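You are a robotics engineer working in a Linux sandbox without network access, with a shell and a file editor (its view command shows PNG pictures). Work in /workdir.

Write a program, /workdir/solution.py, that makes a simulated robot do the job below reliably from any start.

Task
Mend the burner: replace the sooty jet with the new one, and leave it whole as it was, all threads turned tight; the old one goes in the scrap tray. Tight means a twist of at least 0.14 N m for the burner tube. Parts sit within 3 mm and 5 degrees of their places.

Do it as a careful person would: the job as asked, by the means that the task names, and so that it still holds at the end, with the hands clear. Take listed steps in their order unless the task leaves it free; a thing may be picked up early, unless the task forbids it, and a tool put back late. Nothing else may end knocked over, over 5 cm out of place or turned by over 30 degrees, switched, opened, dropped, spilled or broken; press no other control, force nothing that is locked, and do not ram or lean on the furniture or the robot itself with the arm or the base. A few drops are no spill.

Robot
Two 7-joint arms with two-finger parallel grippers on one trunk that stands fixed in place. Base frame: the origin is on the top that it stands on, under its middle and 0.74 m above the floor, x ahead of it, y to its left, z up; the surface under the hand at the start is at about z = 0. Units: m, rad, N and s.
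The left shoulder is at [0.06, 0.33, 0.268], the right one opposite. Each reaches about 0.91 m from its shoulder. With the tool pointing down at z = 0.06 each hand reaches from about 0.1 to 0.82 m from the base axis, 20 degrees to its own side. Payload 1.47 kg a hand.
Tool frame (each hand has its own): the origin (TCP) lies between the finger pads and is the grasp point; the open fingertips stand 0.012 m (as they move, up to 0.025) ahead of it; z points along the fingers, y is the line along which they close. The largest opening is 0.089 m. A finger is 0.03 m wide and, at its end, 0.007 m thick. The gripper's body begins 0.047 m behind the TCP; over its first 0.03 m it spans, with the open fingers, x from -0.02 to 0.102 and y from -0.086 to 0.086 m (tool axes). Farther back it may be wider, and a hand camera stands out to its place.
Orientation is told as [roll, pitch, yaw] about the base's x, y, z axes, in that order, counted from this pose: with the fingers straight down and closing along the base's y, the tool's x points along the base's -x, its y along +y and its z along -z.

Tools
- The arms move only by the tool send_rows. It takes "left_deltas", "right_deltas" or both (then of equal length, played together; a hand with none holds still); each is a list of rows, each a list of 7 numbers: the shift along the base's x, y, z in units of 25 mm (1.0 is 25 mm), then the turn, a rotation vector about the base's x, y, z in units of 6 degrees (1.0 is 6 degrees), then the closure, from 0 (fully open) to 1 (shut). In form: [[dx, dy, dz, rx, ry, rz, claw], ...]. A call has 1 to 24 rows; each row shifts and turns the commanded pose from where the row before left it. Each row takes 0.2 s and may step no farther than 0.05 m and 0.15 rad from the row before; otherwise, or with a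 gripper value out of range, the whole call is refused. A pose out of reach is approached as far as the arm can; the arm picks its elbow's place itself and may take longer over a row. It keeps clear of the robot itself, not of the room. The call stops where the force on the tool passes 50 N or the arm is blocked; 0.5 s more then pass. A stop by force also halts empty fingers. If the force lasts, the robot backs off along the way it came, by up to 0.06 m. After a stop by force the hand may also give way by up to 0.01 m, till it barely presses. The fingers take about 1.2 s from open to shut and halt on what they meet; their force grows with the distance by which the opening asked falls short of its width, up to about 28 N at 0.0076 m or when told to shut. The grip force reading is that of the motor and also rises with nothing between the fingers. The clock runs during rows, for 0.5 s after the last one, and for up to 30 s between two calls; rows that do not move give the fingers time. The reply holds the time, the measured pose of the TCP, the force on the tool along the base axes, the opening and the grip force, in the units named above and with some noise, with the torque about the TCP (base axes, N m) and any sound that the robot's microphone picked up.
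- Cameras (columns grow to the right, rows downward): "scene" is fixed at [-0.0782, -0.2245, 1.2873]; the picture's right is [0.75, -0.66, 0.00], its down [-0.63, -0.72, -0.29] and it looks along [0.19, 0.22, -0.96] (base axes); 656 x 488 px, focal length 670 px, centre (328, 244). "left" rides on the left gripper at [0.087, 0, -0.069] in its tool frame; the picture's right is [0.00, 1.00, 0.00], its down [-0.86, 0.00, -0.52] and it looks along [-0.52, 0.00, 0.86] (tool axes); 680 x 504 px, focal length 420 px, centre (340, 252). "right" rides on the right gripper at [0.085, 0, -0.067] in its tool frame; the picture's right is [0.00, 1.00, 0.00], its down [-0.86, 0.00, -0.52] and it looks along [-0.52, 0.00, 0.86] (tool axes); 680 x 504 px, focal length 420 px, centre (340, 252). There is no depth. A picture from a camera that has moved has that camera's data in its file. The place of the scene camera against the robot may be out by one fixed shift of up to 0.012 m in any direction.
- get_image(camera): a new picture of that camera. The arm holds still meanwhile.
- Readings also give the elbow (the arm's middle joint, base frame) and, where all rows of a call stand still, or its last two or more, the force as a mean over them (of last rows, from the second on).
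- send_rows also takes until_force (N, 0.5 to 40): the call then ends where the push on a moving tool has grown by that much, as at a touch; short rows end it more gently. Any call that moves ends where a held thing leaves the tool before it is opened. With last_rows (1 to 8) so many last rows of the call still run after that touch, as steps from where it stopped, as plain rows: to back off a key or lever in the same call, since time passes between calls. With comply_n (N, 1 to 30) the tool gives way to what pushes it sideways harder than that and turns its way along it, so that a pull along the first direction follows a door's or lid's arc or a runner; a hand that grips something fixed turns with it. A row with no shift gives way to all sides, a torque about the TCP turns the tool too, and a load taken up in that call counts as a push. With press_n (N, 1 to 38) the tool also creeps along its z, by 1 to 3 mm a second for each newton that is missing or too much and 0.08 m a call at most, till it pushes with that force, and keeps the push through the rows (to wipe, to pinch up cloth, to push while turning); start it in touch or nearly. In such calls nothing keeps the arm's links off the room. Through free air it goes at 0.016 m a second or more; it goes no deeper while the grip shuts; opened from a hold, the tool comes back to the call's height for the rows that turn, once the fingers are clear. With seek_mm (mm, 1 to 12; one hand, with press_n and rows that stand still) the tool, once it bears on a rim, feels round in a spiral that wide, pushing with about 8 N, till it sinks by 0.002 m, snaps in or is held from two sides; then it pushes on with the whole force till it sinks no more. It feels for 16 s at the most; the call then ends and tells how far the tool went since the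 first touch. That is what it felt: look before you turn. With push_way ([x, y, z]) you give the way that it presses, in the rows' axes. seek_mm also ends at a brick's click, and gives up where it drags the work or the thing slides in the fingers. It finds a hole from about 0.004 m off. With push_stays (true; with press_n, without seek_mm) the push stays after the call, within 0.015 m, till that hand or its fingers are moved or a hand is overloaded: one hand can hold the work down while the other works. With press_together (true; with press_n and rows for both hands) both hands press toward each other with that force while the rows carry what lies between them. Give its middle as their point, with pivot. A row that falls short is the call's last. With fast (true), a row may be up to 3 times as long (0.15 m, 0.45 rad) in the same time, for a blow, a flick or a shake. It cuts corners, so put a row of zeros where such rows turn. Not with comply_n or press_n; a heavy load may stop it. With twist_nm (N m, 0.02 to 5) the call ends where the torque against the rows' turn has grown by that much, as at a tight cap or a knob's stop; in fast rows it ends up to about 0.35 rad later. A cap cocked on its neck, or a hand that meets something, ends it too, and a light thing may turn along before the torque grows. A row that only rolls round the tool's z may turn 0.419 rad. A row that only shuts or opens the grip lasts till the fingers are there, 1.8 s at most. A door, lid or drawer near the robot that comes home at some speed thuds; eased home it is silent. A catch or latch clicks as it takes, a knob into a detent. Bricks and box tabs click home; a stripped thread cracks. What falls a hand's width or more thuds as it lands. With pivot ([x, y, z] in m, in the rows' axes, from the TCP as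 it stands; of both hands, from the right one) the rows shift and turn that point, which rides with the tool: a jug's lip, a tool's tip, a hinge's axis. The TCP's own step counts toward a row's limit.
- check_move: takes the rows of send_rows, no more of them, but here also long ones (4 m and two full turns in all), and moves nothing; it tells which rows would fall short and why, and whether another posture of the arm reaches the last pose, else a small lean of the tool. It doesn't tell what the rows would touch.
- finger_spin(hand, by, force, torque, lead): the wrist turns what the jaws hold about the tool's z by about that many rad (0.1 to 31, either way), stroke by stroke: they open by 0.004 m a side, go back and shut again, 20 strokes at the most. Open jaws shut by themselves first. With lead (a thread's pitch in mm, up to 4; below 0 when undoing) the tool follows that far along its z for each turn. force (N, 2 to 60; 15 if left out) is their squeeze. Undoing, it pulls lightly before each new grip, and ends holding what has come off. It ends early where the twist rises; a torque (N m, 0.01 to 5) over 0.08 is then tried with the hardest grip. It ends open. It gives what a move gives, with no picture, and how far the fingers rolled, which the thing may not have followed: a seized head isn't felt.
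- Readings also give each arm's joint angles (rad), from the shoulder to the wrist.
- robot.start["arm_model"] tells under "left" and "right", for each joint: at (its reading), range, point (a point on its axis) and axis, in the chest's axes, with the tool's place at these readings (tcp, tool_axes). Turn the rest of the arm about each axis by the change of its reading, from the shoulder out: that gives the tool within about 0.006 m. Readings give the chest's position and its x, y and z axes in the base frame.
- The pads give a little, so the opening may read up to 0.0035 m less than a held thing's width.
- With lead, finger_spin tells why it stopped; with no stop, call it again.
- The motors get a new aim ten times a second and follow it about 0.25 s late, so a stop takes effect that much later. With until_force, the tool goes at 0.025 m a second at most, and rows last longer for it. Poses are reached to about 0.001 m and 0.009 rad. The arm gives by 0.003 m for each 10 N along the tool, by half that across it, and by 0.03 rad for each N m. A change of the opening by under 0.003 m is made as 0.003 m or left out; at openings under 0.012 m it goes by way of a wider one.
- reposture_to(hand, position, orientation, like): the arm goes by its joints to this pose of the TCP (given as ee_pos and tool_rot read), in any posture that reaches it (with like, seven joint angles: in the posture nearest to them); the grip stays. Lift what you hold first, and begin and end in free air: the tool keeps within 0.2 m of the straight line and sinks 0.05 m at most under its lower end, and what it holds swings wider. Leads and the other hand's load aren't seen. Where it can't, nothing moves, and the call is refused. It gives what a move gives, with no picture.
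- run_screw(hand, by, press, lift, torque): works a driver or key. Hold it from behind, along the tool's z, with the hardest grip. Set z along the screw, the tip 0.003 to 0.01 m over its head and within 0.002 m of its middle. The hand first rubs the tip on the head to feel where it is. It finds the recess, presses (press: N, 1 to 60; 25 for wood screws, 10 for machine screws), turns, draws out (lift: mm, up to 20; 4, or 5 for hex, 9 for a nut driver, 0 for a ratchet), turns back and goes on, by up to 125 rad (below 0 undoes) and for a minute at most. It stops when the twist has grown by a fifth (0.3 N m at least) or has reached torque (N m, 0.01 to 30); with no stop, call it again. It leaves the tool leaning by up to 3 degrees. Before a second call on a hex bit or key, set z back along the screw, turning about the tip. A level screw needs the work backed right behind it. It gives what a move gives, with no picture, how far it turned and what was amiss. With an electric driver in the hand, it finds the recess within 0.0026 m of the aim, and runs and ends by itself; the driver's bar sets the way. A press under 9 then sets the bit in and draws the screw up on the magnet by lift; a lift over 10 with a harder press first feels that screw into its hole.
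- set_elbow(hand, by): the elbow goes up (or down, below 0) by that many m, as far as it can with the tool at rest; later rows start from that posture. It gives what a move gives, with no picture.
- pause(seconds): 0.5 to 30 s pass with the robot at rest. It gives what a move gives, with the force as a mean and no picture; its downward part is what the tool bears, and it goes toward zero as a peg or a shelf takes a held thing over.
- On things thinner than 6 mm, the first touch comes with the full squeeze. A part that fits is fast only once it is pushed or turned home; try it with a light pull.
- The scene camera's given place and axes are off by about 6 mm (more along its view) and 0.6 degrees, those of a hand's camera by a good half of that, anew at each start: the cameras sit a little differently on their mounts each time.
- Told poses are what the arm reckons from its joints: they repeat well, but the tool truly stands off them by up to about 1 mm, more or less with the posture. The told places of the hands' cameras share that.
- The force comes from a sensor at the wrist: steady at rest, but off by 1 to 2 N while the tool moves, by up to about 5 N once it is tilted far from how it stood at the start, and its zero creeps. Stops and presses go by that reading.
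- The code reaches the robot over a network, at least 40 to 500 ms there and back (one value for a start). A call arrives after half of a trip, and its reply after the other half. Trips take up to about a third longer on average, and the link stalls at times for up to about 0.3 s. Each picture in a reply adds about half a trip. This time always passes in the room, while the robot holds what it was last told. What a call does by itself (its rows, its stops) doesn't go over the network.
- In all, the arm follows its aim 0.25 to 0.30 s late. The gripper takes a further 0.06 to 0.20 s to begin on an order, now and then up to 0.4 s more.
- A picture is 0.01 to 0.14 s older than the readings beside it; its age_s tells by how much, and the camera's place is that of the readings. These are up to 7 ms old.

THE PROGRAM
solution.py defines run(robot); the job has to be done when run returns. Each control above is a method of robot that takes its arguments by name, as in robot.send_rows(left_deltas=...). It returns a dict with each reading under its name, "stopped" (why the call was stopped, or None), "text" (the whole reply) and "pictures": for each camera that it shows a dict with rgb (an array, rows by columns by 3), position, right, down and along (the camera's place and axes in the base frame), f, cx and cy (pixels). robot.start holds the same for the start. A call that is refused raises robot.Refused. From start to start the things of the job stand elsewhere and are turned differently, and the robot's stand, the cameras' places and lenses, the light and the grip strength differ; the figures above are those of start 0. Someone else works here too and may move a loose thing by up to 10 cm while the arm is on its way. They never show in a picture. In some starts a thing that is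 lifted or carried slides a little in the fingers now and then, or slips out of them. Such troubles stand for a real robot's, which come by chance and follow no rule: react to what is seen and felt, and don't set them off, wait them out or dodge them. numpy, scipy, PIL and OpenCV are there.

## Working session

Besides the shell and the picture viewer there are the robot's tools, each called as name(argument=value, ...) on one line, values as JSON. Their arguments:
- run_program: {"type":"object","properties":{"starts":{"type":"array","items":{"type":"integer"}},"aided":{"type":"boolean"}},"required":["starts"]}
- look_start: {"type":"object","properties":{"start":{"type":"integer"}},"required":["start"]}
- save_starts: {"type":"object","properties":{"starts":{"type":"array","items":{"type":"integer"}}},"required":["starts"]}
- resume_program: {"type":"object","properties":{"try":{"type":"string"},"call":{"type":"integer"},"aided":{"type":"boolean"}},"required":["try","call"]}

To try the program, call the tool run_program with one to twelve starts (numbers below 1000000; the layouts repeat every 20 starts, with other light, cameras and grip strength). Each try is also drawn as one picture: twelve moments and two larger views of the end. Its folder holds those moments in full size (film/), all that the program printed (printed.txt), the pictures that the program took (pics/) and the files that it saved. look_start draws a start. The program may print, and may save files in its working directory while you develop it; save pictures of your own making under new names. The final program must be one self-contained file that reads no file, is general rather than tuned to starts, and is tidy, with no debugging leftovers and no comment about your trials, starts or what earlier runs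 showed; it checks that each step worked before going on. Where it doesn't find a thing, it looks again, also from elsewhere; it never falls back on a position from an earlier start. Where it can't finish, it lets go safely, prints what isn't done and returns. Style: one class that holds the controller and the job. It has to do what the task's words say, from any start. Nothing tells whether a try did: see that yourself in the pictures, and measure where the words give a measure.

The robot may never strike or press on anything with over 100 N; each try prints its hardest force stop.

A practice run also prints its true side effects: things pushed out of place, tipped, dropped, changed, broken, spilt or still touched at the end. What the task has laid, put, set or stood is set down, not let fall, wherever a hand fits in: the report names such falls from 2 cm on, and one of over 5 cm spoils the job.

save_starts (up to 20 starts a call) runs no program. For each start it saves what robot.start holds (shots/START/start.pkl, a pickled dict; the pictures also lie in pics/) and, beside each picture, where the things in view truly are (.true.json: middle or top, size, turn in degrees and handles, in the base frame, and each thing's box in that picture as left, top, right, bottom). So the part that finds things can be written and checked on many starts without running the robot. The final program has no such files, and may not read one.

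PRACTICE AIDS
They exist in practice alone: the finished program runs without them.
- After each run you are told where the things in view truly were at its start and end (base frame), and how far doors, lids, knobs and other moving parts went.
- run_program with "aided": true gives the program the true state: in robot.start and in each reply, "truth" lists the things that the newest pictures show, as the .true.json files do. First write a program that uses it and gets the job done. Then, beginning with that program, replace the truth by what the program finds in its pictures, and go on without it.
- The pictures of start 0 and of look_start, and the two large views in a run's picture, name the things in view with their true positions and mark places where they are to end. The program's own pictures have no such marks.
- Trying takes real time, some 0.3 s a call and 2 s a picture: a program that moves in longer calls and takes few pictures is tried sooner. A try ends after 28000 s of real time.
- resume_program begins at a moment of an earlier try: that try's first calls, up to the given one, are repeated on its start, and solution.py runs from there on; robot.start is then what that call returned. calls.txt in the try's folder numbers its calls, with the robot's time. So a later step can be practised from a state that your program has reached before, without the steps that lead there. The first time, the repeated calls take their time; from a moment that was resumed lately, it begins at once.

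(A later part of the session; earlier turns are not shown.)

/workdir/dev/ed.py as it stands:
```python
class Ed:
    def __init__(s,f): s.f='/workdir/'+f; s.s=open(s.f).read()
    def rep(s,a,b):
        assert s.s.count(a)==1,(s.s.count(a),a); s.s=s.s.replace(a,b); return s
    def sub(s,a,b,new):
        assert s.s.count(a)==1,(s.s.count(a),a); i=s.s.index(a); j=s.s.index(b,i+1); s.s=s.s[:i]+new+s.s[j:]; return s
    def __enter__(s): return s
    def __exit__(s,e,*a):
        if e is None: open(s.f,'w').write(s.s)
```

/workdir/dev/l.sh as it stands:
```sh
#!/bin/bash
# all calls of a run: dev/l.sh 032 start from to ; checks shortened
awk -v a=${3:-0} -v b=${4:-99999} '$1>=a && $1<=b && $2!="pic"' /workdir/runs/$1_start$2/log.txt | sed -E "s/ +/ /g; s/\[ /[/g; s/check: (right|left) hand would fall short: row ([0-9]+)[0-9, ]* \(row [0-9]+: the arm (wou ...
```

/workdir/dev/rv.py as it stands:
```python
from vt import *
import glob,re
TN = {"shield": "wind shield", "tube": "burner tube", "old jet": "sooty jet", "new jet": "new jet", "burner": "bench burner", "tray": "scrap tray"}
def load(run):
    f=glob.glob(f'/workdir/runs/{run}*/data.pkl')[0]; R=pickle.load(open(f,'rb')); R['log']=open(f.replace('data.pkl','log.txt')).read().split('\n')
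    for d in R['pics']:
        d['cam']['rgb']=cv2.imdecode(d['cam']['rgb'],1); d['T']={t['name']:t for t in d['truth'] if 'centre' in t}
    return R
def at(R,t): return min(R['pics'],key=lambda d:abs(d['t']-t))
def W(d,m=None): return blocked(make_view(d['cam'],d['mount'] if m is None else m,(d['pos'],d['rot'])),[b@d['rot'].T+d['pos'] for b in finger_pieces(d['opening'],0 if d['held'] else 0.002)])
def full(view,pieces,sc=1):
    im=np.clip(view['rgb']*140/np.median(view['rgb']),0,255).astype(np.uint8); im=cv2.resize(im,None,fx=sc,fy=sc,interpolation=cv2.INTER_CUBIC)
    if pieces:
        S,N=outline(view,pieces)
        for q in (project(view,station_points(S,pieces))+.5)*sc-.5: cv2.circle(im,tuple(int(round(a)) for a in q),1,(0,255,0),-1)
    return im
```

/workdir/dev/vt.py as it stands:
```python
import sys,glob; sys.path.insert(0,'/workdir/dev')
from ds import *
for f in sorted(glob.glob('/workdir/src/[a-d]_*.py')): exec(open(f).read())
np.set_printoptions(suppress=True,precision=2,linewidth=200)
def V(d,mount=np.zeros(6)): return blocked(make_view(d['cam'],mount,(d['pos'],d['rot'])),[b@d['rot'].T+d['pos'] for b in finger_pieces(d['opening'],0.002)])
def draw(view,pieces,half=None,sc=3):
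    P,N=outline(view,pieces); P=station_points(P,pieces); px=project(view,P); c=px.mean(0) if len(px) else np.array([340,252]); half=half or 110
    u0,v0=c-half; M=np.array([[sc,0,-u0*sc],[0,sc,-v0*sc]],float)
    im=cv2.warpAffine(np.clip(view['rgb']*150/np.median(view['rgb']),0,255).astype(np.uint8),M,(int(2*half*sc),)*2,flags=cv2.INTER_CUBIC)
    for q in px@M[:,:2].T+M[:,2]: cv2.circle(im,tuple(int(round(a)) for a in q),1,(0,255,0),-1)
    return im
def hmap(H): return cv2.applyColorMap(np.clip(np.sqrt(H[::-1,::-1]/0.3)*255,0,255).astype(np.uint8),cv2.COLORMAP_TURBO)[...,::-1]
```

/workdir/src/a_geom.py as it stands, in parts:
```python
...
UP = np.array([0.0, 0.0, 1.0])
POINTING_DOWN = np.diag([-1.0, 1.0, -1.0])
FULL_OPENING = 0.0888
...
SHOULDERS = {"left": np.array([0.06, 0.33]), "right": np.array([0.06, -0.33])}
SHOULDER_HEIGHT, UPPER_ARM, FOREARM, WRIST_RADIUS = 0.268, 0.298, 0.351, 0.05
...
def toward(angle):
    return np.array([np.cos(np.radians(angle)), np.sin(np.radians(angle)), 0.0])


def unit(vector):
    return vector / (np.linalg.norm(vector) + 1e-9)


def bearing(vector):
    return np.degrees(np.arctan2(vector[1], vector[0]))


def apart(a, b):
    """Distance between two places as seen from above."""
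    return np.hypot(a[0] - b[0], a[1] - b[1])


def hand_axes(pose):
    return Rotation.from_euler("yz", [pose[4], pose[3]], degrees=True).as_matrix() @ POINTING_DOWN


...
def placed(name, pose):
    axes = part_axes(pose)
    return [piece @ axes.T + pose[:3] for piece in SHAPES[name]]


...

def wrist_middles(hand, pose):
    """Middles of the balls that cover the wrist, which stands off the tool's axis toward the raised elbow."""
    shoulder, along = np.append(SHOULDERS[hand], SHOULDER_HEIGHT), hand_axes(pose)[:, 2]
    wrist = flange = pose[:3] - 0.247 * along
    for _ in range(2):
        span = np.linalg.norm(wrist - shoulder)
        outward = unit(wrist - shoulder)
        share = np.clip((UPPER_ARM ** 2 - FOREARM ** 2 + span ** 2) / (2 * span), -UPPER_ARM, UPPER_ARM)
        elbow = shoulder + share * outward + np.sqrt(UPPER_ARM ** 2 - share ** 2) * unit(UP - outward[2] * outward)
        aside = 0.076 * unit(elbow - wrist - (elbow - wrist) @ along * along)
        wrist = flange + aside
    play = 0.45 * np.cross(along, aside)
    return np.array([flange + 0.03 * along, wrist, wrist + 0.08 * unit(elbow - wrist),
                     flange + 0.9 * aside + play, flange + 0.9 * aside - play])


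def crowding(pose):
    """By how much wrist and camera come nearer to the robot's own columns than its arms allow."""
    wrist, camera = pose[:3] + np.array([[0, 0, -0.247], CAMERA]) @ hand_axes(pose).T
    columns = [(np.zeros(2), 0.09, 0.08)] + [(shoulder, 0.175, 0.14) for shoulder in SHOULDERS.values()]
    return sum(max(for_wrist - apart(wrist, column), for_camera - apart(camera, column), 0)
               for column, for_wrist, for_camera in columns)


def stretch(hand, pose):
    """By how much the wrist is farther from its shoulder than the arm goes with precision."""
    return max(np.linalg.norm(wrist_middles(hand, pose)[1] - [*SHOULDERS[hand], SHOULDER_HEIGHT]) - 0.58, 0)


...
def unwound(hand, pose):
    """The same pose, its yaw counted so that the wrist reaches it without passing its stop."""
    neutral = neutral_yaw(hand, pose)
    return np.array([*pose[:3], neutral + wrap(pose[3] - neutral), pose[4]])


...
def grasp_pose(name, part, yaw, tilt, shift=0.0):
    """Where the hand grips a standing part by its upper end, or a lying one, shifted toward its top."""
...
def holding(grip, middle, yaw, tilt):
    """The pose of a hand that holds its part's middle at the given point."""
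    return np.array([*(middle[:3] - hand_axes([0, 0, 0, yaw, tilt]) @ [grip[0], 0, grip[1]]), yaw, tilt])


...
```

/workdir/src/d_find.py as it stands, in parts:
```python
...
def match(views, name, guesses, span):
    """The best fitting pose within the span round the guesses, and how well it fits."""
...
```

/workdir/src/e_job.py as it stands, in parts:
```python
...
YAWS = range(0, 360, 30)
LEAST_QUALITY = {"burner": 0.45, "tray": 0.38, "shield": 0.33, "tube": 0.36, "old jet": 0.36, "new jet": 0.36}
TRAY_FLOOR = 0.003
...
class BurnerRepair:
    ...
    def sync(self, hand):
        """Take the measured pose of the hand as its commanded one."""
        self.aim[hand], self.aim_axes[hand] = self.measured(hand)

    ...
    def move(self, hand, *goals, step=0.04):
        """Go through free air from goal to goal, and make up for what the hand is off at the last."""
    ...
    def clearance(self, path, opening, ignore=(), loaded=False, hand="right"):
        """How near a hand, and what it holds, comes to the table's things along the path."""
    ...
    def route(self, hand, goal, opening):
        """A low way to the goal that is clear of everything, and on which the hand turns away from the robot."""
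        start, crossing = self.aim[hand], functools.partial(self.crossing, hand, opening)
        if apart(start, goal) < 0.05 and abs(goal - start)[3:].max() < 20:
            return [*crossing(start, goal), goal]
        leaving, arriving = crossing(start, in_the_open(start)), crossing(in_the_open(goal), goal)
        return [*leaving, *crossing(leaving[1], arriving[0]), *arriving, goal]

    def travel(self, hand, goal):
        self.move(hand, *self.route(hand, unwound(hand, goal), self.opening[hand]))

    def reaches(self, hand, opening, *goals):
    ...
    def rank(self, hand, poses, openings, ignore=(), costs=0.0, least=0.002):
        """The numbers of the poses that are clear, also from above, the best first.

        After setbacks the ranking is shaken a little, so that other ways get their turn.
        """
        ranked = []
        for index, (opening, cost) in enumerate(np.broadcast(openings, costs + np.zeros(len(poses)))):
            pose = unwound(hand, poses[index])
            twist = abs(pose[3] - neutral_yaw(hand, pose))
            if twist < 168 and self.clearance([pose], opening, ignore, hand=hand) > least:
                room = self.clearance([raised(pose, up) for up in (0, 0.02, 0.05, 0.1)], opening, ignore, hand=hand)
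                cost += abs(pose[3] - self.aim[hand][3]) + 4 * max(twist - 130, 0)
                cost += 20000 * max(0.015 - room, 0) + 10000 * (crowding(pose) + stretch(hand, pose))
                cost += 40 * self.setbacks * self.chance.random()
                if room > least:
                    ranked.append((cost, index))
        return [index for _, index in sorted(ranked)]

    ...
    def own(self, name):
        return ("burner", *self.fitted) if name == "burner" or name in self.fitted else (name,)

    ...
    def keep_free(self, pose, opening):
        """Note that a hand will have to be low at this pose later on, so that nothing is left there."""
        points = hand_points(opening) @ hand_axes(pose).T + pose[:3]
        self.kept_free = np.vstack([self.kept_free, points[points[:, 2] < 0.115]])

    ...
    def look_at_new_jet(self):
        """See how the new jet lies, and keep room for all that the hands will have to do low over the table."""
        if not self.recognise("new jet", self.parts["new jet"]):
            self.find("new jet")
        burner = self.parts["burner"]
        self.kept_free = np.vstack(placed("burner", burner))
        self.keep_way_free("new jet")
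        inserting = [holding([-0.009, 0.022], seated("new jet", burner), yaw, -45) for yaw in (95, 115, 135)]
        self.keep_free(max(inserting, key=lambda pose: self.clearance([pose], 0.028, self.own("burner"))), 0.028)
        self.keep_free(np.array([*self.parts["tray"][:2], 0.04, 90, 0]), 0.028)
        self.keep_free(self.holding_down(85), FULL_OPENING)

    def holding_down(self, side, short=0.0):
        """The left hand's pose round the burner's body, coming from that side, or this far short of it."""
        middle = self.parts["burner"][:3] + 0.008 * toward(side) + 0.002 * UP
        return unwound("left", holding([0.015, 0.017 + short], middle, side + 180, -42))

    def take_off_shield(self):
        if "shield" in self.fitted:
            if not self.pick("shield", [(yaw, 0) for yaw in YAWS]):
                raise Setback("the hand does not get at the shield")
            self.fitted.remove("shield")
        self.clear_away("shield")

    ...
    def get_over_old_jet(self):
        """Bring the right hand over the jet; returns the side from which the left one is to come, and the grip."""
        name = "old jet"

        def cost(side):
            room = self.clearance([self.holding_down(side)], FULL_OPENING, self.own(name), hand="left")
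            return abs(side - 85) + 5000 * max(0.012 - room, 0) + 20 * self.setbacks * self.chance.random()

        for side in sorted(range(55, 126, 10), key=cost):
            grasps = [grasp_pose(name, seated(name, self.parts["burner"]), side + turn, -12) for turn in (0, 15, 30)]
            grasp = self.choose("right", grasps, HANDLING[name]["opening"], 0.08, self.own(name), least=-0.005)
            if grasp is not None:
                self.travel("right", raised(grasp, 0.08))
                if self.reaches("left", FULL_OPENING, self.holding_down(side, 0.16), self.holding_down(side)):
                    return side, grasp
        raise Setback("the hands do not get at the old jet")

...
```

```bash
cd /workdir; W=190 dev/l.sh 064 162 186 236; cd dev; cat > q.py <<'E'
from rv import *
R=load('064_start162')
print([(d['t'],d['T']['burner leaflet']['centre'][0]) for d in R['pics'] if 'burner leaflet' in d['T']])
print(R['pics'][5]['T'].get('burner leaflet'))
R2=load('064_start179'); R3=load('055_start160')
ims=[]
for RR,t in ((R2,226.8),):
    d=at(RR,t); ims.append(full(W(d),placed('tray',d['parts']['tray'])))
import re
t=[float(l.split()[0]) for l in R3['log'] if '#! the tray' in l][0]; d=at(R3,t); ims.append(full(W(d),placed('tray',d['parts']['tray'])))
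cv2.imwrite('a.png',cv2.cvtColor(np.hstack(ims),cv2.COLOR_RGB2BGR))
E
python q.py; grep -h "confirm tray" ../runs/0[56][45]_*/log.txt | awk '{for(i=1;i<=NF;i++) if($i ~ /^q=/) printf "%s ", $i}'
```

```text
 186.5 r n8 p=[235.8 88.4 134.6] r=[-0.1 -12. 95.1] F=[-0.8, 0.5, -0.4] Tz=-0.02 op=14.1 q=[-28 -50 84 133 68 65 104] el=460 heard: pop
 187.8 l n1 p=[239.5 101.1 62.3] r=[-0.2 -41.9 -114.7] F=[-0.7, -1.2, 0.7] Tz=0.02 op=88.8 q=[1 -11 27 165 71 50 34] el=565 
 188.9 l n3 p=[272.1 173.1 150. ] r=[0.5 -41.5 -114.9] F=[-0.5, -1.0, 0.3] Tz=-0.01 op=88.8 q=[-10 -28 15 160 48 73 42] el=551 
 189.8 l n1 p=[273.1 171.4 150.7] r=[0. -42.2 -115.2] F=[-0.7, -1.2, 0.5] Tz=0.01 op=88.8 q=[-10 -26 15 160 47 74 41] el=553 
 194.0 l n17 p=[250. 580.1 330.3] r=[-0.5 -0.4 -127.2] F=[-0.1, -0.5, 0.7] Tz=0.01 op=88.8 q=[-22 -35 -22 129 -13 85 14] el=536 
 194.0 # confirm burner [235.7 92.9 38. 0. 90. ] q=0.76 err [-0.3 -0.1 0. ] y-90 t0
 199.0 r n13 p=[168. 254.5 81.7] r=[-0.1 -11.8 150.1] F=[-0.7, 0.3, -0.6] Tz=0.0 op=13.7 q=[33 45 52 99 -30 50 125] el=452 
 199.8 r n1 p=[169.3 253.4 82.6] r=[0.2 -12.3 150. ] F=[-0.9, 0.2, -0.5] Tz=-0.01 op=13.7 q=[33 45 53 100 -30 50 124] el=452 
 199.8 # confirm tray [164.8 253.4 9. 0. 90. ] q=0.57 err [-0.2 -1.6 0. ] y-90 t0
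 201.1 r n1 p=[168.5 250.5 62.8] r=[0.2 -12.2 150. ] F=[-0.9, 0.2, -0.6] Tz=-0.01 op=13.7 q=[33 46 51 101 -31 47 124] el=446 
 201.9 r n1 p=[169.1 250.9 61.6] r=[-0.1 -11.8 150.1] F=[-0.7, 0.3, -0.6] Tz=0.0 op=13.7 q=[34 46 51 101 -31 47 125] el=447 
 204.2 r n9 {until_force: 2.5} p=[169.5 251.2 42.9] r=[-0.1 -11.8 150.1] F=[-0.6, 0.1, -0.1] Tz=-0.01 op=13.7 q=[35 48 49 101 -32 45 125] el=439 touch r9
 205.4 r n1 p=[169.5 251.2 42.9] r=[-0.1 -11.8 150.1] F=[-0.8, 0.3, -0.2] Tz=0.0 op=28.5 q=[35 48 49 101 -32 45 125] el=439 
 206.4 r n2 p=[169.5 250.5 102.5] r=[-0.1 -11.7 150. ] F=[-0.5, -0.1, -0.8] Tz=0.0 op=28.5 q=[32 42 53 100 -27 51 123] el=465 
 206.4 # in tray old jet [164.1 254.7 18. 0. 90. ] q=0.67 err [-0.9 0.7 -1. ] y-35 t0
 206.4 ## fit_new_jet call 138
 206.4 xright r1 other arm; 0.008 m and 0.0 rad
 206.4 xright r1 other arm; 0.008 m and 0.0 rad
 206.4 xright r1 other arm; 0.008 m and 0.0 rad
 206.4 xright r1 other arm; 0.008 m and 0.0 rad
 206.4 xright r1 other arm; 0.008 m and 0.0 rad
 206.4 xright r1 other arm; 0.008 m and 0.0 rad
 206.4 xright r1 other arm; 0.008 m and 0.0 rad
 206.4 xright r1 other arm; 0.008 m and 0.0 rad
 214.3 r n24 p=[243.3 165.3 99. ] r=[-0.2 28. -60.6] F=[-2.0, 1.1, -0.7] Tz=-0.09 op=28.5 q=[-12 61 79 125 -60 39 -20] el=400 
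 217.1 r n11 p=[255.9 171. 66.6] r=[0.2 45.1 3.7] F=[-0.7, 0.6, -2.2] Tz=0.07 op=28.5 q=[9 87 83 80 -41 89 -98] el=279 the right forearm leant on something, up to 5 N
 217.9 r n1 p=[254.3 173. 67.7] r=[-0.4 45. 3.2] F=[-0.9, 0.7, -2.0] Tz=0.07 op=28.5 q=[10 87 83 80 -41 89 -98] el=280 
 217.9 # confirm new jet [244.8 172.8 6. 4.7 0. ] q=0.69 err [-0.2 -0.2 0. ] y110 t90
 218.9 r n1 p=[253.5 174.1 53.1] r=[-0.4 45. 4.5] F=[-0.5, 0.5, -1.8] Tz=0.06 op=28.5 q=[11 87 82 78 -41 89 -100] el=275 the right forearm leant on something, up to 5 N
 220.6 r n5 {until_force: 3.0} p=[253.9 174. 29.5] r=[-0.4 45. 4.4] F=[-0.5, 0.4, -2.0] Tz=0.05 op=28.5 q=[11 89 80 78 -42 88 -101] el=266 the right forearm leant on something, up to 6 N
 222.0 r n1 p=[253.9 174. 29.6] r=[-0.4 45. 4.4] F=[-0.9, 0.6, -1.4] Tz=0.06 op=13.7 q=[11 89 80 78 -42 88 -101] el=266 
 228.1 r n12 p=[287.4 -44.6 55.2] r=[-0.6 44.9 -30.3] F=[-2.4, 1.5, -2.1] Tz=0.01 op=13.7 q=[-50 85 81 133 -47 68 -81] el=284 
 230.9 r n11 {until_force: 2.5} p=[288.1 -44.1 29.4] r=[-0.6 44.8 -30.3] F=[-2.3, 1.4, -1.5] Tz=0.02 op=13.7 q=[-50 87 78 132 -50 67 -82] el=273 touch r11
 232.1 r n1 p=[288.1 -44.1 29.4] r=[-0.6 44.8 -30.3] F=[-2.3, 1.3, -1.9] Tz=0.01 op=27.8 q=[-50 87 78 132 -50 67 -82] el=273 
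 233.0 r n1 p=[287.9 -44.6 67.8] r=[0.4 44.6 -29.7] F=[-2.2, 1.4, -1.6] Tz=0.01 op=27.8 q=[-51 85 83 133 -47 68 -81] el=287 
 233.0 # confirm new jet [280.3 -40.3 6. -29.8 0. ] q=0.69 err [0.3 -0.3 0. ] y76 t90
 234.2 r n1 p=[287.9 -44.5 67.3] r=[0.3 44.7 -29.7] F=[-2.3, 1.5, -1.7] Tz=0.01 op=27.8 q=[-51 85 83 133 -47 68 -81] el=287 
 234.2 # confirm new jet [280.3 -40.3 6. -30. 0. ] q=0.69 err [0.3 -0.3 0. ] y76 t90
 235.3 r n1 p=[288. -44.7 53.4] r=[0.3 44.8 -29.6] F=[-2.3, 1.4, -1.8] Tz=0.01 op=27.8 q=[-51 85 81 133 -48 67 -81] el=283 
[(9.1, 0.487), (11.9, 0.487), (14.9, 0.487), (16.9, 0.487), (19.3, 0.487), (21.1, 0.487), (23.1, 0.487), (31.4, 0.487), (35.8, 0.487), (46.5, 0.487), (51.2, 0.487), (55.0, 0.487), (71.2, 0.487), (77.7, 0.487), (94.5, 0.487), (108.2, 0.487), (121.5, 0.487), (135.3, 0.487), (158.4, 0.487), (174.4, 0.487), (180.3, 0.487), (194.0, 0.487), (199.8, 0.487), (206.4, 0.487), (217.9, 0.49), (233.0, 0.501), (234.2, 0.501), (247.4, 0.501), (274.4, 0.501), (287.6, 0.501), (300.1, 0.501), (308.3, 0.501), (326.1, 0.501), (341.0, 0.501), (354.9, 0.501), (371.8, 0.501), (391.4, 0.501), (395.2, 0.501), (404.8, 0.501), (417.8, 0.501)]
{'name': 'burner leaflet', 'centre': [0.487, 0.201, 0.133], 'size': [0.42, 0.193, 0.265], 'yaw': -95.0, 'tilt': 0, 'foot_top_z': [0.0, 0.265]}
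q=0.37 q=0.67 q=0.42 q=0.40 q=0.48 q=0.56 q=0.46 q=0.47 q=0.45 q=0.57 q=0.61 q=0.61 q=0.55 q=0.44 q=0.57 q=0.40 q=0.52 q=0.55 q=0.51 q=0.38 q=0.36 q=0.47 
```

View /workdir/dev/a.png

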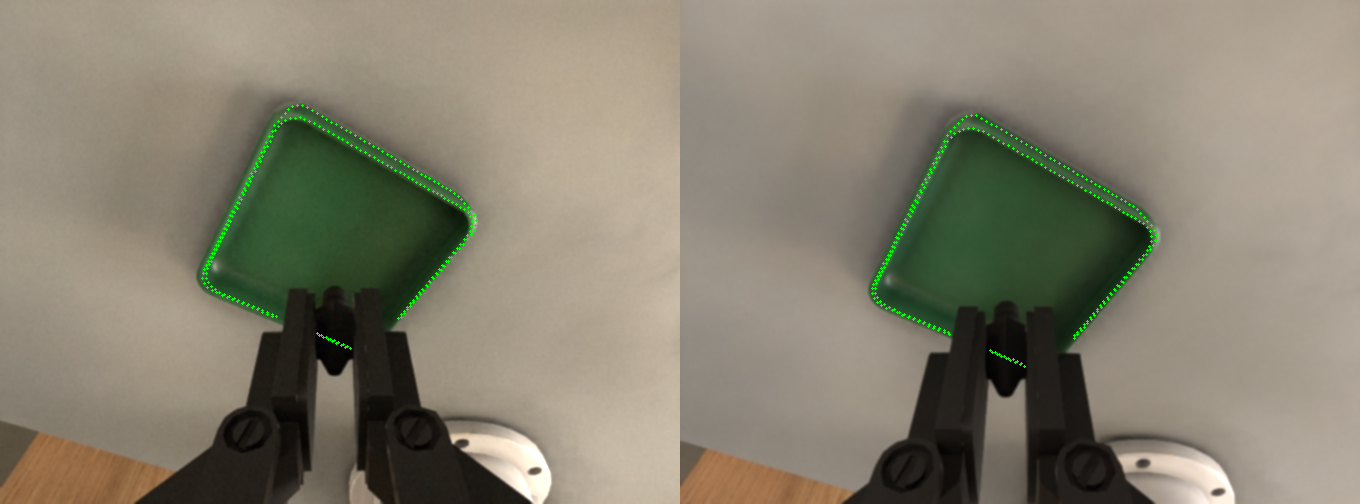

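```bash
cd /workdir; grep -l "leant" runs/0[4-6]*/log.txt; grep -h "leant" runs/0[4-6]*/log.txt | sed -E 's/.*el=//' | sort | uniq -c | head; cd dev; cat > el.py <<'E'
import re,sys,glob,numpy as np
sys.path.insert(0,'/workdir'); exec(open('/workdir/src/a_geom.py').read())
for f in sorted(sum([glob.glob(f'/workdir/runs/{r}*/log.txt') for r in sys.argv[1:]],[])):
    out=[]
    for l in open(f):
        m=re.match(r'\s*([\d.]+) ([lr]) n.* p=\[(.*?)\] r=\[(.*?)\].* q=\[(.*?)\] el=(\d+)',l)
        if not m: continue
        hand={'l':'left','r':'right'}[m[2]]; p=np.array(m[3].split(),float)/1000; r=np.array(m[4].split(),float); ax=Rotation.from_euler('xyz',r,degrees=True).as_matrix()@POINTING_DOWN
        pose=np.array([*p,bearing(ax[:,1])-90,np.degrees(np.arctan2(ax[2,0],-ax[2,2]))])
        w=wrist_middles(hand,pose)[1]; sh=np.append(SHOULDERS[hand],SHOULDER_HEIGHT); span=np.linalg.norm(w-sh); o=unit(w-sh)
        share=np.clip((UPPER_ARM**2-FOREARM**2+span**2)/(2*span),-UPPER_ARM,UPPER_ARM); e=sh+share*o+np.sqrt(UPPER_ARM**2-share**2)*unit(UP-o[2]*o)
        out.append((float(m[1]),m[2],e[2]*1000-int(m[6])))
    a=np.array([o[2] for o in out]); low=[o for o in out if o[2]>60]
    print(f.split('/')[-2], 'median %.0f p90 %.0f max %.0f'%(np.median(a),np.percentile(a,90),a.max()), len(low), ' '.join(f'{o[1]}{o[0]:.0f}:{o[2]:.0f}' for o in low[::max(1,len(low)//6)]))
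E
python el.py 064 055
```

```text
runs/064_start162/log.txt
      1 266 the right forearm leant on something, up to 6 N
      1 275 the right forearm leant on something, up to 5 N
      1 279 the right forearm leant on something, up to 5 N
055_start160 median 0 p90 3 max 41 0 
055_start161 median 1 p90 2 max 53 0 
055_start163 median 1 p90 21 max 204 8 r215:99 r218:203 r219:203 r220:204 r221:203 r223:204 r224:204 r225:204
055_start164 median 1 p90 11 max 100 5 r240:68 r240:68 r242:81 r243:100 r245:100
055_start165 median 1 p90 3 max 38 0 
055_start168 median 1 p90 37 max 133 18 r48:71 r77:133 r80:119 r394:66 r428:117 r431:114
055_start170 median 1 p90 7 max 19 0 
055_start172 median 9 p90 82 max 133 35 r110:82 r209:122 r232:128 r250:63 r289:122 r394:67 r431:65
064_start162 median 13 p90 105 max 254 63 r77:102 r98:99 r136:100 r186:102 r233:253 r305:78 r327:77
064_start166 median 3 p90 18 max 129 16 r188:125 r200:129 r202:123 r206:118 r218:72 r220:70 r223:66 r225:64
064_start167 median 1 p90 15 max 39 0 
064_start169 median 10 p90 86 max 106 42 r104:72 r122:84 r148:84 r195:97 r247:100 r358:86
064_start171 median 0 p90 3 max 55 0 
064_start173 median 4 p90 8 max 15 0 
064_start174 median 1 p90 12 max 45 0 
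064_start175 median 2 p90 19 max 41 0 
064_start176 median 1 p90 6 max 11 0 
064_start177 median 1 p90 6 max 50 0 
064_start178 median 1 p90 4 max 36 0 
064_start179 median 1 p90 10 max 65 5 r356:61 r357:63 r358:62 r360:65 r361:65
```

```bash
cd /workdir; python - <<'E'
import sys; sys.path.insert(0,'dev')
from ed import Ed
with Ed('src/a_geom.py') as e:
    e.sub('def wrist_middles(hand, pose):','    play = ','''def highest_elbow(hand, wrist):
    shoulder = np.append(SHOULDERS[hand], SHOULDER_HEIGHT)
    span, outward = np.linalg.norm(wrist - shoulder), unit(wrist - shoulder)
    share = np.clip((UPPER_ARM ** 2 - FOREARM ** 2 + span ** 2) / (2 * span), -UPPER_ARM, UPPER_ARM)
    return shoulder + share * outward + np.sqrt(UPPER_ARM ** 2 - share ** 2) * unit(UP - outward[2] * outward)


def wrist_middles(hand, pose):
    """Middles of the balls that cover the wrist, which stands off the tool's axis toward the raised elbow."""
    along = hand_axes(pose)[:, 2]
    wrist = flange = pose[:3] - 0.247 * along
    for _ in range(2):
        elbow = highest_elbow(hand, wrist)
        aside = 0.076 * unit(elbow - wrist - (elbow - wrist) @ along * along)
        wrist = flange + aside
''')
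with Ed('src/e_job.py') as e:
    e.rep('''        self.move(hand, *self.route(hand, unwound(hand, goal), self.opening[hand]))
''','''        """Go to the goal by a clear way, and see that the elbow stays up and the forearm high over the table."""
        self.move(hand, *self.route(hand, unwound(hand, goal), self.opening[hand]))
        sunk = highest_elbow(hand, wrist_middles(hand, goal)[1])[2] - self.state[f"{hand}_elbow"][2]
        if sunk > 0.04:
            self.state = self.robot.set_elbow(hand=hand, by=float(sunk - 0.01))
            self.sync(hand)
''')
    e.rep('"tray": 0.38','"tray": 0.3')
    e.rep('''                cost += 20000 * max(0.015 - room, 0) + 10000 * (crowding(pose) + stretch(hand, pose))
''','''                cost += 20000 * max(0.015 - room, 0) + 60000 * max(0.002 - room, 0)
                cost += 10000 * (crowding(pose) + stretch(hand, pose))
''')
    e.rep('self.keep_free(self.holding_down(85), FULL_OPENING)','self.keep_free(self.holding_down(self.holding_sides()[0]), FULL_OPENING)')
    e.rep('''    def take_off_shield(self):''','''    def holding_sides(self):
        """The sides from which the left hand may come, the best first: clear, and with its arm not folded up."""
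        def cost(side):
            pose = self.holding_down(side)
            room = self.clearance([pose], FULL_OPENING, self.own("burner"), hand="left")
            folded = max(0.22 - apart(pose[:3] - 0.247 * hand_axes(pose)[:, 2], SHOULDERS["left"]), 0)
            return abs(side - 85) + 5000 * max(0.012 - room, 0) + 1000 * folded + 20 * self.setbacks * self.chance.random()

        return sorted(range(55, 126, 10), key=cost)

    def take_off_shield(self):''')
    e.sub('''        name = "old jet"

        def cost(side):''','''            grasps = [grasp_pose(name, seated''','''        name = "old jet"
        for side in self.holding_sides():
''')
E
python - <<'E'
exec(open('/workdir/src/a_geom.py').read())
for B in [(.235,.145),(.235,.095),(.235,.045),(.285,.145)]:
    for side in (65,75,85,95):
        middle = np.array([*B,.038]) + 0.008 * toward(side) + 0.002 * UP
        pose=holding([0.015, 0.017], middle, side + 180, -42)
        print(B,side,round(apart(pose[:3] - 0.247 * hand_axes(pose)[:, 2], SHOULDERS["left"]),3),end=' | ')
    print()
E
grep -n "def get_over_old_jet" -A14 src/e_job.py; dev/b.sh ""; cat dev/off.py | head -40
```

```text
(0.235, 0.145) 65 0.25 | (0.235, 0.145) 75 0.221 | (0.235, 0.145) 85 0.191 | (0.235, 0.145) 95 0.16 | 
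(0.235, 0.095) 65 0.26 | (0.235, 0.095) 75 0.23 | (0.235, 0.095) 85 0.2 | (0.235, 0.095) 95 0.172 | 
(0.235, 0.045) 65 0.279 | (0.235, 0.045) 75 0.249 | (0.235, 0.045) 85 0.221 | (0.235, 0.045) 95 0.195 | 
(0.285, 0.145) 65 0.3 | (0.285, 0.145) 75 0.27 | (0.285, 0.145) 85 0.24 | (0.285, 0.145) 95 0.21 | 
805:    def get_over_old_jet(self):
806-        """Bring the right hand over the jet; returns the side from which the left one is to come, and the grip."""
807-        name = "old jet"
808-        for side in self.holding_sides():
809-            grasps = [grasp_pose(name, seated(name, self.parts["burner"]), side + turn, -12) for turn in (0, 15, 30)]
810-            grasp = self.choose("right", grasps, HANDLING[name]["opening"], 0.08, self.own(name), least=-0.005)
811-            if grasp is not None:
812-                self.travel("right", raised(grasp, 0.08))
813-                if self.reaches("left", FULL_OPENING, self.holding_down(side, 0.16), self.holding_down(side)):
814-                    return side, grasp
815-        raise Setback("the hands do not get at the old jet")
816-
817-    def pull_old_jet(self):
818-        """Draw the jet out of its socket while the left hand holds the burner down."""
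819-        name = "old jet"
import sys,pickle,glob,time
exec(''.join(open(f).read() for f in sorted(glob.glob('/workdir/src/[a-e]_*.py'))+['/workdir/dev/hook.py','/workdir/dev/dry.py']))
def job(run,step='take_off_shield'):
    d=pickle.load(open(glob.glob(f'/workdir/runs/{run}*/state_{step}.pkl')[0],'rb')); d['room']=d['room'].astype(float); return Dry.__new__(Dry).setup(d)
if __name__=='__main__':
    for r in sys.argv[1:]:
        j=job(r); t=time.time(); print(r,j.go(),round(time.time()-t,1),j.brief())
```

run_program(starts=[162,173,172,0,36,40,56,103,116,164,168,184], aided=true)

```text
start 162: the program ran to its end; ended at 443 s after 307 calls; force stops 0; side effects: none; picture: runs/065_start162/film.png
truly, at the start (base frame, m): wind shield middle [0.235, 0.095, 0.109], turned -90.0 degrees; new jet middle [0.245, 0.173, 0.006], turned 110.0 degrees; burner tube middle [0.235, 0.095, 0.104], turned -90.0 degrees; burner leaflet middle [0.487, 0.201, 0.133], turned -95.0 degrees; bench burner middle [0.235, 0.095, 0.038], turned -90.0 degrees; small gas can middle [0.215, -0.185, 0.07], turned -90.0 degrees; scrap tray middle [0.165, 0.255, 0.009], turned -90.0 degrees
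truly, at the end (base frame, m): wind shield middle [0.234, 0.091, 0.109], turned -89.0 degrees; burner tube middle [0.235, 0.092, 0.104], turned 95.0 degrees; sooty jet middle [0.181, 0.235, 0.01], turned 66.0 degrees; scrap tray top [0.165, 0.255, 0.004], turned -90.0 degrees; bench burner middle [0.235, 0.092, 0.038], turned -91.0 degrees; burner leaflet middle [0.487, 0.201, 0.133], turned -95.0 degrees; scrap tray middle [0.165, 0.255, 0.009], turned -90.0 degrees; small gas can middle [0.215, -0.185, 0.07], turned -90.0 degrees
Setback: the shield slipped out of the fingers.
The burner is mended.
t 442.6

start 173: the program ran to its end; ended at 704 s after 463 calls; force stops 0; side effects: none; picture: runs/065_start173/film.png
truly, at the start (base frame, m): wind shield middle [0.235, 0.145, 0.109], turned -90.0 degrees; new jet middle [0.274, -0.005, 0.006], turned 81.0 degrees; burner tube middle [0.235, 0.145, 0.104], turned -90.0 degrees; burner leaflet middle [0.433, 0.249, 0.133], turned -100.0 degrees; small gas can middle [0.215, -0.135, 0.07], turned -90.0 degrees; bench burner middle [0.235, 0.145, 0.038], turned -90.0 degrees
truly, at the end (base frame, m): wind shield middle [0.234, 0.143, 0.109], turned -90.0 degrees; burner tube middle [0.233, 0.144, 0.104], turned -177.0 degrees; sooty jet middle [0.074, 0.094, 0.01], turned -123.0 degrees; scrap tray top [0.091, 0.091, 0.004], turned 80.0 degrees; bench burner middle [0.233, 0.144, 0.038], turned -88.0 degrees; burner leaflet middle [0.433, 0.249, 0.133], turned -100.0 degrees; scrap tray middle [0.091, 0.091, 0.009], turned 80.0 degrees; small gas can middle [0.215, -0.135, 0.07], turned -90.0 degrees
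Setback: the tube slipped out of the fingers.
Setback: the left hand did not get where it was sent.
Setback: the left hand did not get where it was sent.
Setback: the left hand did not get where it was sent.
The burner is mended.
t 704.0

start 172: the program ran to its end; ended at 517 s after 272 calls; force stops 0; side effects: none; picture: runs/065_start172/film.png
truly, at the start (base frame, m): wind shield middle [0.335, 0.095, 0.109], turned -90.0 degrees; new jet middle [0.237, 0.054, 0.006], turned 161.0 degrees; burner tube middle [0.335, 0.095, 0.104], turned -90.0 degrees; scrap tray top [0.265, 0.255, 0.004], turned -90.0 degrees; burner leaflet middle [0.523, 0.201, 0.133], turned -94.0 degrees; bench burner middle [0.335, 0.095, 0.038], turned -90.0 degrees; small gas can middle [0.315, -0.185, 0.07], turned -90.0 degrees; scrap tray middle [0.265, 0.255, 0.009], turned -90.0 degrees
truly, at the end (base frame, m): wind shield middle [0.333, 0.094, 0.109], turned -90.0 degrees; burner tube middle [0.333, 0.095, 0.104], turned 133.0 degrees; sooty jet middle [0.266, 0.276, 0.01], turned 16.0 degrees; scrap tray top [0.265, 0.255, 0.004], turned -90.0 degrees; bench burner middle [0.333, 0.095, 0.038], turned -88.0 degrees; burner leaflet middle [0.523, 0.201, 0.133], turned -94.0 degrees; scrap tray middle [0.265, 0.255, 0.009], turned -90.0 degrees; small gas can middle [0.315, -0.185, 0.07], turned -90.0 degrees
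The burner is mended.
t 517.0

start 0: the program ran to its end; ended at 454 s after 309 calls; force stops 0; side effects: none; picture: runs/065_start0/film.png
truly, at the start (base frame, m): wind shield middle [0.285, 0.045, 0.109], turned -90.0 degrees; new jet middle [0.113, -0.131, 0.006], turned -45.0 degrees; burner tube middle [0.285, 0.045, 0.104], turned -90.0 degrees; scrap tray top [0.215, 0.205, 0.004], turned -90.0 degrees; bench burner middle [0.285, 0.045, 0.038], turned -90.0 degrees; burner leaflet middle [0.538, 0.105, 0.133], turned -84.0 degrees; small gas can middle [0.265, -0.235, 0.07], turned -90.0 degrees; scrap tray middle [0.215, 0.205, 0.009], turned -90.0 degrees
truly, at the end (base frame, m): wind shield middle [0.285, 0.041, 0.109], turned -87.0 degrees; burner tube middle [0.285, 0.04, 0.104], turned 134.0 degrees; sooty jet middle [0.223, 0.23, 0.01], turned 12.0 degrees; scrap tray top [0.215, 0.205, 0.004], turned -90.0 degrees; bench burner middle [0.285, 0.04, 0.038], turned -98.0 degrees; burner leaflet middle [0.538, 0.105, 0.133], turned -84.0 degrees; scrap tray middle [0.215, 0.205, 0.009], turned -90.0 degrees; small gas can middle [0.265, -0.235, 0.07], turned -90.0 degrees
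Setback: the shield slipped out of the fingers.
Setback: the tube slipped out of the fingers.
The burner is mended.
t 453.5

start 36: the program ran to its end; ended at 368 s after 262 calls; force stops 0; side effects: none; picture: runs/065_start36/film.png
truly, at the start (base frame, m): wind shield middle [0.335, 0.145, 0.109], turned -90.0 degrees; new jet middle [0.221, -0.048, 0.006], turned -104.0 degrees; burner tube middle [0.335, 0.145, 0.104], turned -90.0 degrees; scrap tray top [0.265, 0.305, 0.004], turned -90.0 degrees; burner leaflet middle [0.616, 0.111, 0.133], turned -90.0 degrees; small gas can middle [0.315, -0.135, 0.07], turned -90.0 degrees; bench burner middle [0.335, 0.145, 0.038], turned -90.0 degrees; scrap tray middle [0.265, 0.305, 0.009], turned -90.0 degrees; refill leaflet middle [0.614, -0.345, 0.133], turned -90.0 degrees
truly, at the end (base frame, m): wind shield middle [0.334, 0.142, 0.109], turned -88.0 degrees; burner tube middle [0.333, 0.142, 0.104], turned 98.0 degrees; sooty jet middle [0.266, 0.305, 0.019], turned -89.0 degrees; scrap tray top [0.265, 0.305, 0.004], turned -90.0 degrees; bench burner middle [0.333, 0.142, 0.038], turned -89.0 degrees; scrap tray middle [0.265, 0.305, 0.009], turned -90.0 degrees; burner leaflet middle [0.616, 0.111, 0.133], turned -90.0 degrees; small gas can middle [0.315, -0.135, 0.07], turned -90.0 degrees
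The burner is mended.
t 368.2

start 40: the program ran to its end; ended at 511 s after 297 calls; force stops 0; side effects: none; picture: runs/065_start40/film.png
truly, at the start (base frame, m): wind shield middle [0.285, 0.045, 0.109], turned -90.0 degrees; new jet middle [0.113, -0.131, 0.006], turned -45.0 degrees; burner tube middle [0.285, 0.045, 0.104], turned -90.0 degrees; scrap tray top [0.215, 0.205, 0.004], turned -90.0 degrees; small gas can middle [0.265, -0.235, 0.07], turned -90.0 degrees; burner leaflet middle [0.538, 0.105, 0.133], turned -84.0 degrees; bench burner middle [0.285, 0.045, 0.038], turned -90.0 degrees; scrap tray middle [0.215, 0.205, 0.009], turned -90.0 degrees; refill leaflet middle [0.564, -0.445, 0.133], turned -90.0 degrees
truly, at the end (base frame, m): wind shield middle [0.282, 0.042, 0.109], turned -88.0 degrees; burner tube middle [0.282, 0.042, 0.104], turned 119.0 degrees; sooty jet middle [0.221, 0.23, 0.01], turned 13.0 degrees; scrap tray top [0.215, 0.206, 0.004], turned -90.0 degrees; bench burner middle [0.282, 0.042, 0.038], turned -89.0 degrees; burner leaflet middle [0.538, 0.105, 0.133], turned -84.0 degrees; scrap tray middle [0.215, 0.206, 0.009], turned -90.0 degrees
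The burner is mended.
t 510.7

start 56: the program ran to its end; ended at 477 s after 255 calls; force stops 0; side effects: none; picture: runs/065_start56/film.png
truly, at the start (base frame, m): wind shield middle [0.335, 0.145, 0.109], turned -90.0 degrees; new jet middle [0.221, -0.048, 0.006], turned -104.0 degrees; burner tube middle [0.335, 0.145, 0.104], turned -90.0 degrees; scrap tray top [0.265, 0.305, 0.004], turned -90.0 degrees; scrap tray middle [0.265, 0.305, 0.009], turned -90.0 degrees; burner leaflet middle [0.616, 0.111, 0.133], turned -90.0 degrees; bench burner middle [0.335, 0.145, 0.038], turned -90.0 degrees; small gas can middle [0.315, -0.135, 0.07], turned -90.0 degrees
truly, at the end (base frame, m): wind shield middle [0.332, 0.142, 0.109], turned -91.0 degrees; burner tube middle [0.333, 0.142, 0.104], turned 123.0 degrees; sooty jet middle [0.264, 0.305, 0.019], turned -90.0 degrees; scrap tray top [0.265, 0.305, 0.004], turned -90.0 degrees; bench burner middle [0.333, 0.142, 0.038], turned -91.0 degrees; scrap tray middle [0.265, 0.305, 0.009], turned -90.0 degrees; burner leaflet middle [0.616, 0.111, 0.133], turned -90.0 degrees; small gas can middle [0.315, -0.135, 0.07], turned -90.0 degrees
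The burner is mended.
t 477.1

start 103: the program ran to its end; ended at 497 s after 326 calls; force stops 0; side effects: none; picture: runs/065_start103/film.png
truly, at the start (base frame, m): wind shield middle [0.285, 0.045, 0.109], turned -90.0 degrees; new jet middle [0.33, -0.106, 0.006], turned 105.0 degrees; burner tube middle [0.285, 0.045, 0.104], turned -90.0 degrees; scrap tray top [0.215, 0.205, 0.004], turned -90.0 degrees; small gas can middle [0.265, -0.235, 0.07], turned -90.0 degrees; burner leaflet middle [0.495, 0.092, 0.133], turned -86.0 degrees; bench burner middle [0.285, 0.045, 0.038], turned -90.0 degrees; scrap tray middle [0.215, 0.205, 0.009], turned -90.0 degrees; refill leaflet middle [0.564, -0.445, 0.133], turned -90.0 degrees
truly, at the end (base frame, m): wind shield middle [0.285, 0.045, 0.109], turned -90.0 degrees; burner tube middle [0.284, 0.044, 0.104], turned 77.0 degrees; sooty jet middle [0.216, 0.202, 0.019], turned -89.0 degrees; scrap tray top [0.215, 0.205, 0.004], turned -90.0 degrees; bench burner middle [0.284, 0.044, 0.038], turned -90.0 degrees; burner leaflet middle [0.495, 0.092, 0.133], turned -86.0 degrees; scrap tray middle [0.215, 0.205, 0.009], turned -90.0 degrees; small gas can middle [0.265, -0.235, 0.07], turned -90.0 degrees
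Setback: the new jet slipped out of the fingers.
Setback: the new jet cannot be brought over the burner.
The burner is mended.
t 496.6

start 116: the program ran to its end; ended at 474 s after 300 calls; force stops 0; side effects: none; picture: runs/065_start116/film.png
truly, at the start (base frame, m): wind shield middle [0.335, 0.145, 0.109], turned -90.0 degrees; new jet middle [0.221, -0.048, 0.006], turned -104.0 degrees; burner tube middle [0.335, 0.145, 0.104], turned -90.0 degrees; scrap tray top [0.265, 0.305, 0.004], turned -90.0 degrees; bench burner middle [0.335, 0.145, 0.038], turned -90.0 degrees; small gas can middle [0.315, -0.135, 0.07], turned -90.0 degrees; burner leaflet middle [0.616, 0.111, 0.133], turned -90.0 degrees; scrap tray middle [0.265, 0.305, 0.009], turned -90.0 degrees
truly, at the end (base frame, m): wind shield middle [0.208, 0.094, 0.051], turned -123.0 degrees; burner tube middle [0.334, 0.143, 0.104], turned 96.0 degrees; sooty jet middle [0.263, 0.306, 0.019], turned -90.0 degrees; scrap tray top [0.265, 0.305, 0.004], turned -90.0 degrees; thick adapter nozzle middle [0.245, -0.38, 0.02], turned -90.0 degrees; middling adapter nozzle middle [0.245, -0.34, 0.02], turned -90.0 degrees; thumbtack middle [0.245, -0.295, 0.016], turned -90.0 degrees; thumbtack middle [0.245, -0.255, 0.016], turned -90.0 degrees; small gas can middle [0.315, -0.135, 0.07], turned -90.0 degrees; thumbtack middle [0.245, -0.215, 0.016], turned -90.0 degrees; empty lighter middle [0.311, -0.535, 0.007], turned -5.0 degrees; refill leaflet middle [0.614, -0.345, 0.133], turned -90.0 degrees; empty lighter middle [0.387, -0.535, 0.007], turned 3.0 degrees; empty lighter middle [0.249, -0.535, 0.007], turned 6.0 degrees; scrap tray middle [0.265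, 0.305, 0.009], turned -90.0 degrees
Setback: the shield slipped out of the fingers.
Setback: neither hand gets at the shield.
Setback: neither hand gets at the shield.
Setback: neither hand gets at the shield.
Setback: neither hand gets at the shield.
Setback: neither hand gets at the shield.
Setback: neither hand gets at the shield.
Setback: neither hand gets at the shield.
Setback: neither hand gets at the shield.
Setback: neither hand gets at the shield.
Setback: neither hand gets at the shield.
Setback: neither hand gets at the shield.
Not done: put the wind shield back.
t 474.0

start 164: the program ran to its end; ended at 430 s after 272 calls; force stops 0; side effects: none; picture: runs/065_start164/film.png
truly, at the start (base frame, m): wind shield middle [0.285, 0.045, 0.109], turned -90.0 degrees; new jet middle [0.079, -0.051, 0.006], turned -153.0 degrees; burner tube middle [0.285, 0.045, 0.104], turned -90.0 degrees; scrap tray top [0.215, 0.205, 0.004], turned -90.0 degrees; burner leaflet middle [0.53, 0.017, 0.133], turned -85.0 degrees; bench burner middle [0.285, 0.045, 0.038], turned -90.0 degrees; small gas can middle [0.265, -0.235, 0.07], turned -90.0 degrees; scrap tray middle [0.215, 0.205, 0.009], turned -90.0 degrees
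truly, at the end (base frame, m): wind shield middle [0.281, 0.042, 0.109], turned 30.0 degrees; burner tube middle [0.281, 0.042, 0.104], turned 161.0 degrees; sooty jet middle [0.194, 0.216, 0.01], turned -111.0 degrees; scrap tray top [0.215, 0.205, 0.004], turned -90.0 degrees; bench burner middle [0.281, 0.042, 0.038], turned -92.0 degrees; burner leaflet middle [0.53, 0.017, 0.133], turned -85.0 degrees; scrap tray middle [0.215, 0.205, 0.009], turned -90.0 degrees; small gas can middle [0.265, -0.235, 0.07], turned -90.0 degrees
The burner is mended.
t 430.2

start 168: the program ran to its end; ended at 398 s after 267 calls; force stops 0; side effects: none; picture: runs/065_start168/film.png
truly, at the start (base frame, m): wind shield middle [0.285, 0.045, 0.109], turned -90.0 degrees; new jet middle [0.239, -0.144, 0.006], turned -164.0 degrees; burner tube middle [0.285, 0.045, 0.104], turned -90.0 degrees; scrap tray top [0.215, 0.205, 0.004], turned -90.0 degrees; burner leaflet middle [0.567, 0.129, 0.133], turned -86.0 degrees; small gas can middle [0.265, -0.235, 0.07], turned -90.0 degrees; scrap tray middle [0.215, 0.205, 0.009], turned -90.0 degrees; bench burner middle [0.285, 0.045, 0.038], turned -90.0 degrees; thumbtack middle [0.195, -0.315, 0.016], turned -90.0 degrees
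truly, at the end (base frame, m): wind shield middle [0.283, 0.046, 0.109], turned -90.0 degrees; burner tube middle [0.283, 0.046, 0.104], turned 158.0 degrees; sooty jet middle [0.209, 0.222, 0.01], turned -130.0 degrees; scrap tray top [0.215, 0.205, 0.004], turned -90.0 degrees; bench burner middle [0.283, 0.046, 0.038], turned -90.0 degrees; scrap tray middle [0.215, 0.205, 0.009], turned -90.0 degrees; burner leaflet middle [0.567, 0.129, 0.133], turned -86.0 degrees; small gas can middle [0.265, -0.235, 0.07], turned -90.0 degrees
Setback: the shield slipped out of the fingers.
The burner is mended.
t 397.6

start 184: the program ran to its end; ended at 432 s after 271 calls; force stops 0; side effects: none; picture: runs/065_start184/film.png
truly, at the start (base frame, m): wind shield middle [0.285, 0.045, 0.109], turned -90.0 degrees; new jet middle [0.079, -0.051, 0.006], turned -153.0 degrees; burner tube middle [0.285, 0.045, 0.104], turned -90.0 degrees; scrap tray top [0.215, 0.205, 0.004], turned -90.0 degrees; burner leaflet middle [0.53, 0.017, 0.133], turned -85.0 degrees; small gas can middle [0.265, -0.235, 0.07], turned -90.0 degrees; bench burner middle [0.285, 0.045, 0.038], turned -90.0 degrees; scrap tray middle [0.215, 0.205, 0.009], turned -90.0 degrees; thumbtack middle [0.195, -0.315, 0.016], turned -90.0 degrees
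truly, at the end (base frame, m): wind shield middle [0.284, 0.041, 0.109], turned 30.0 degrees; burner tube middle [0.284, 0.041, 0.104], turned 131.0 degrees; sooty jet middle [0.202, 0.223, 0.01], turned -173.0 degrees; scrap tray top [0.215, 0.205, 0.004], turned -90.0 degrees; bench burner middle [0.284, 0.041, 0.038], turned -92.0 degrees; burner leaflet middle [0.53, 0.017, 0.133], turned -85.0 degrees; scrap tray middle [0.215, 0.205, 0.009], turned -90.0 degrees; small gas can middle [0.265, -0.235, 0.07], turned -90.0 degrees
The burner is mended.
t 432.3
```

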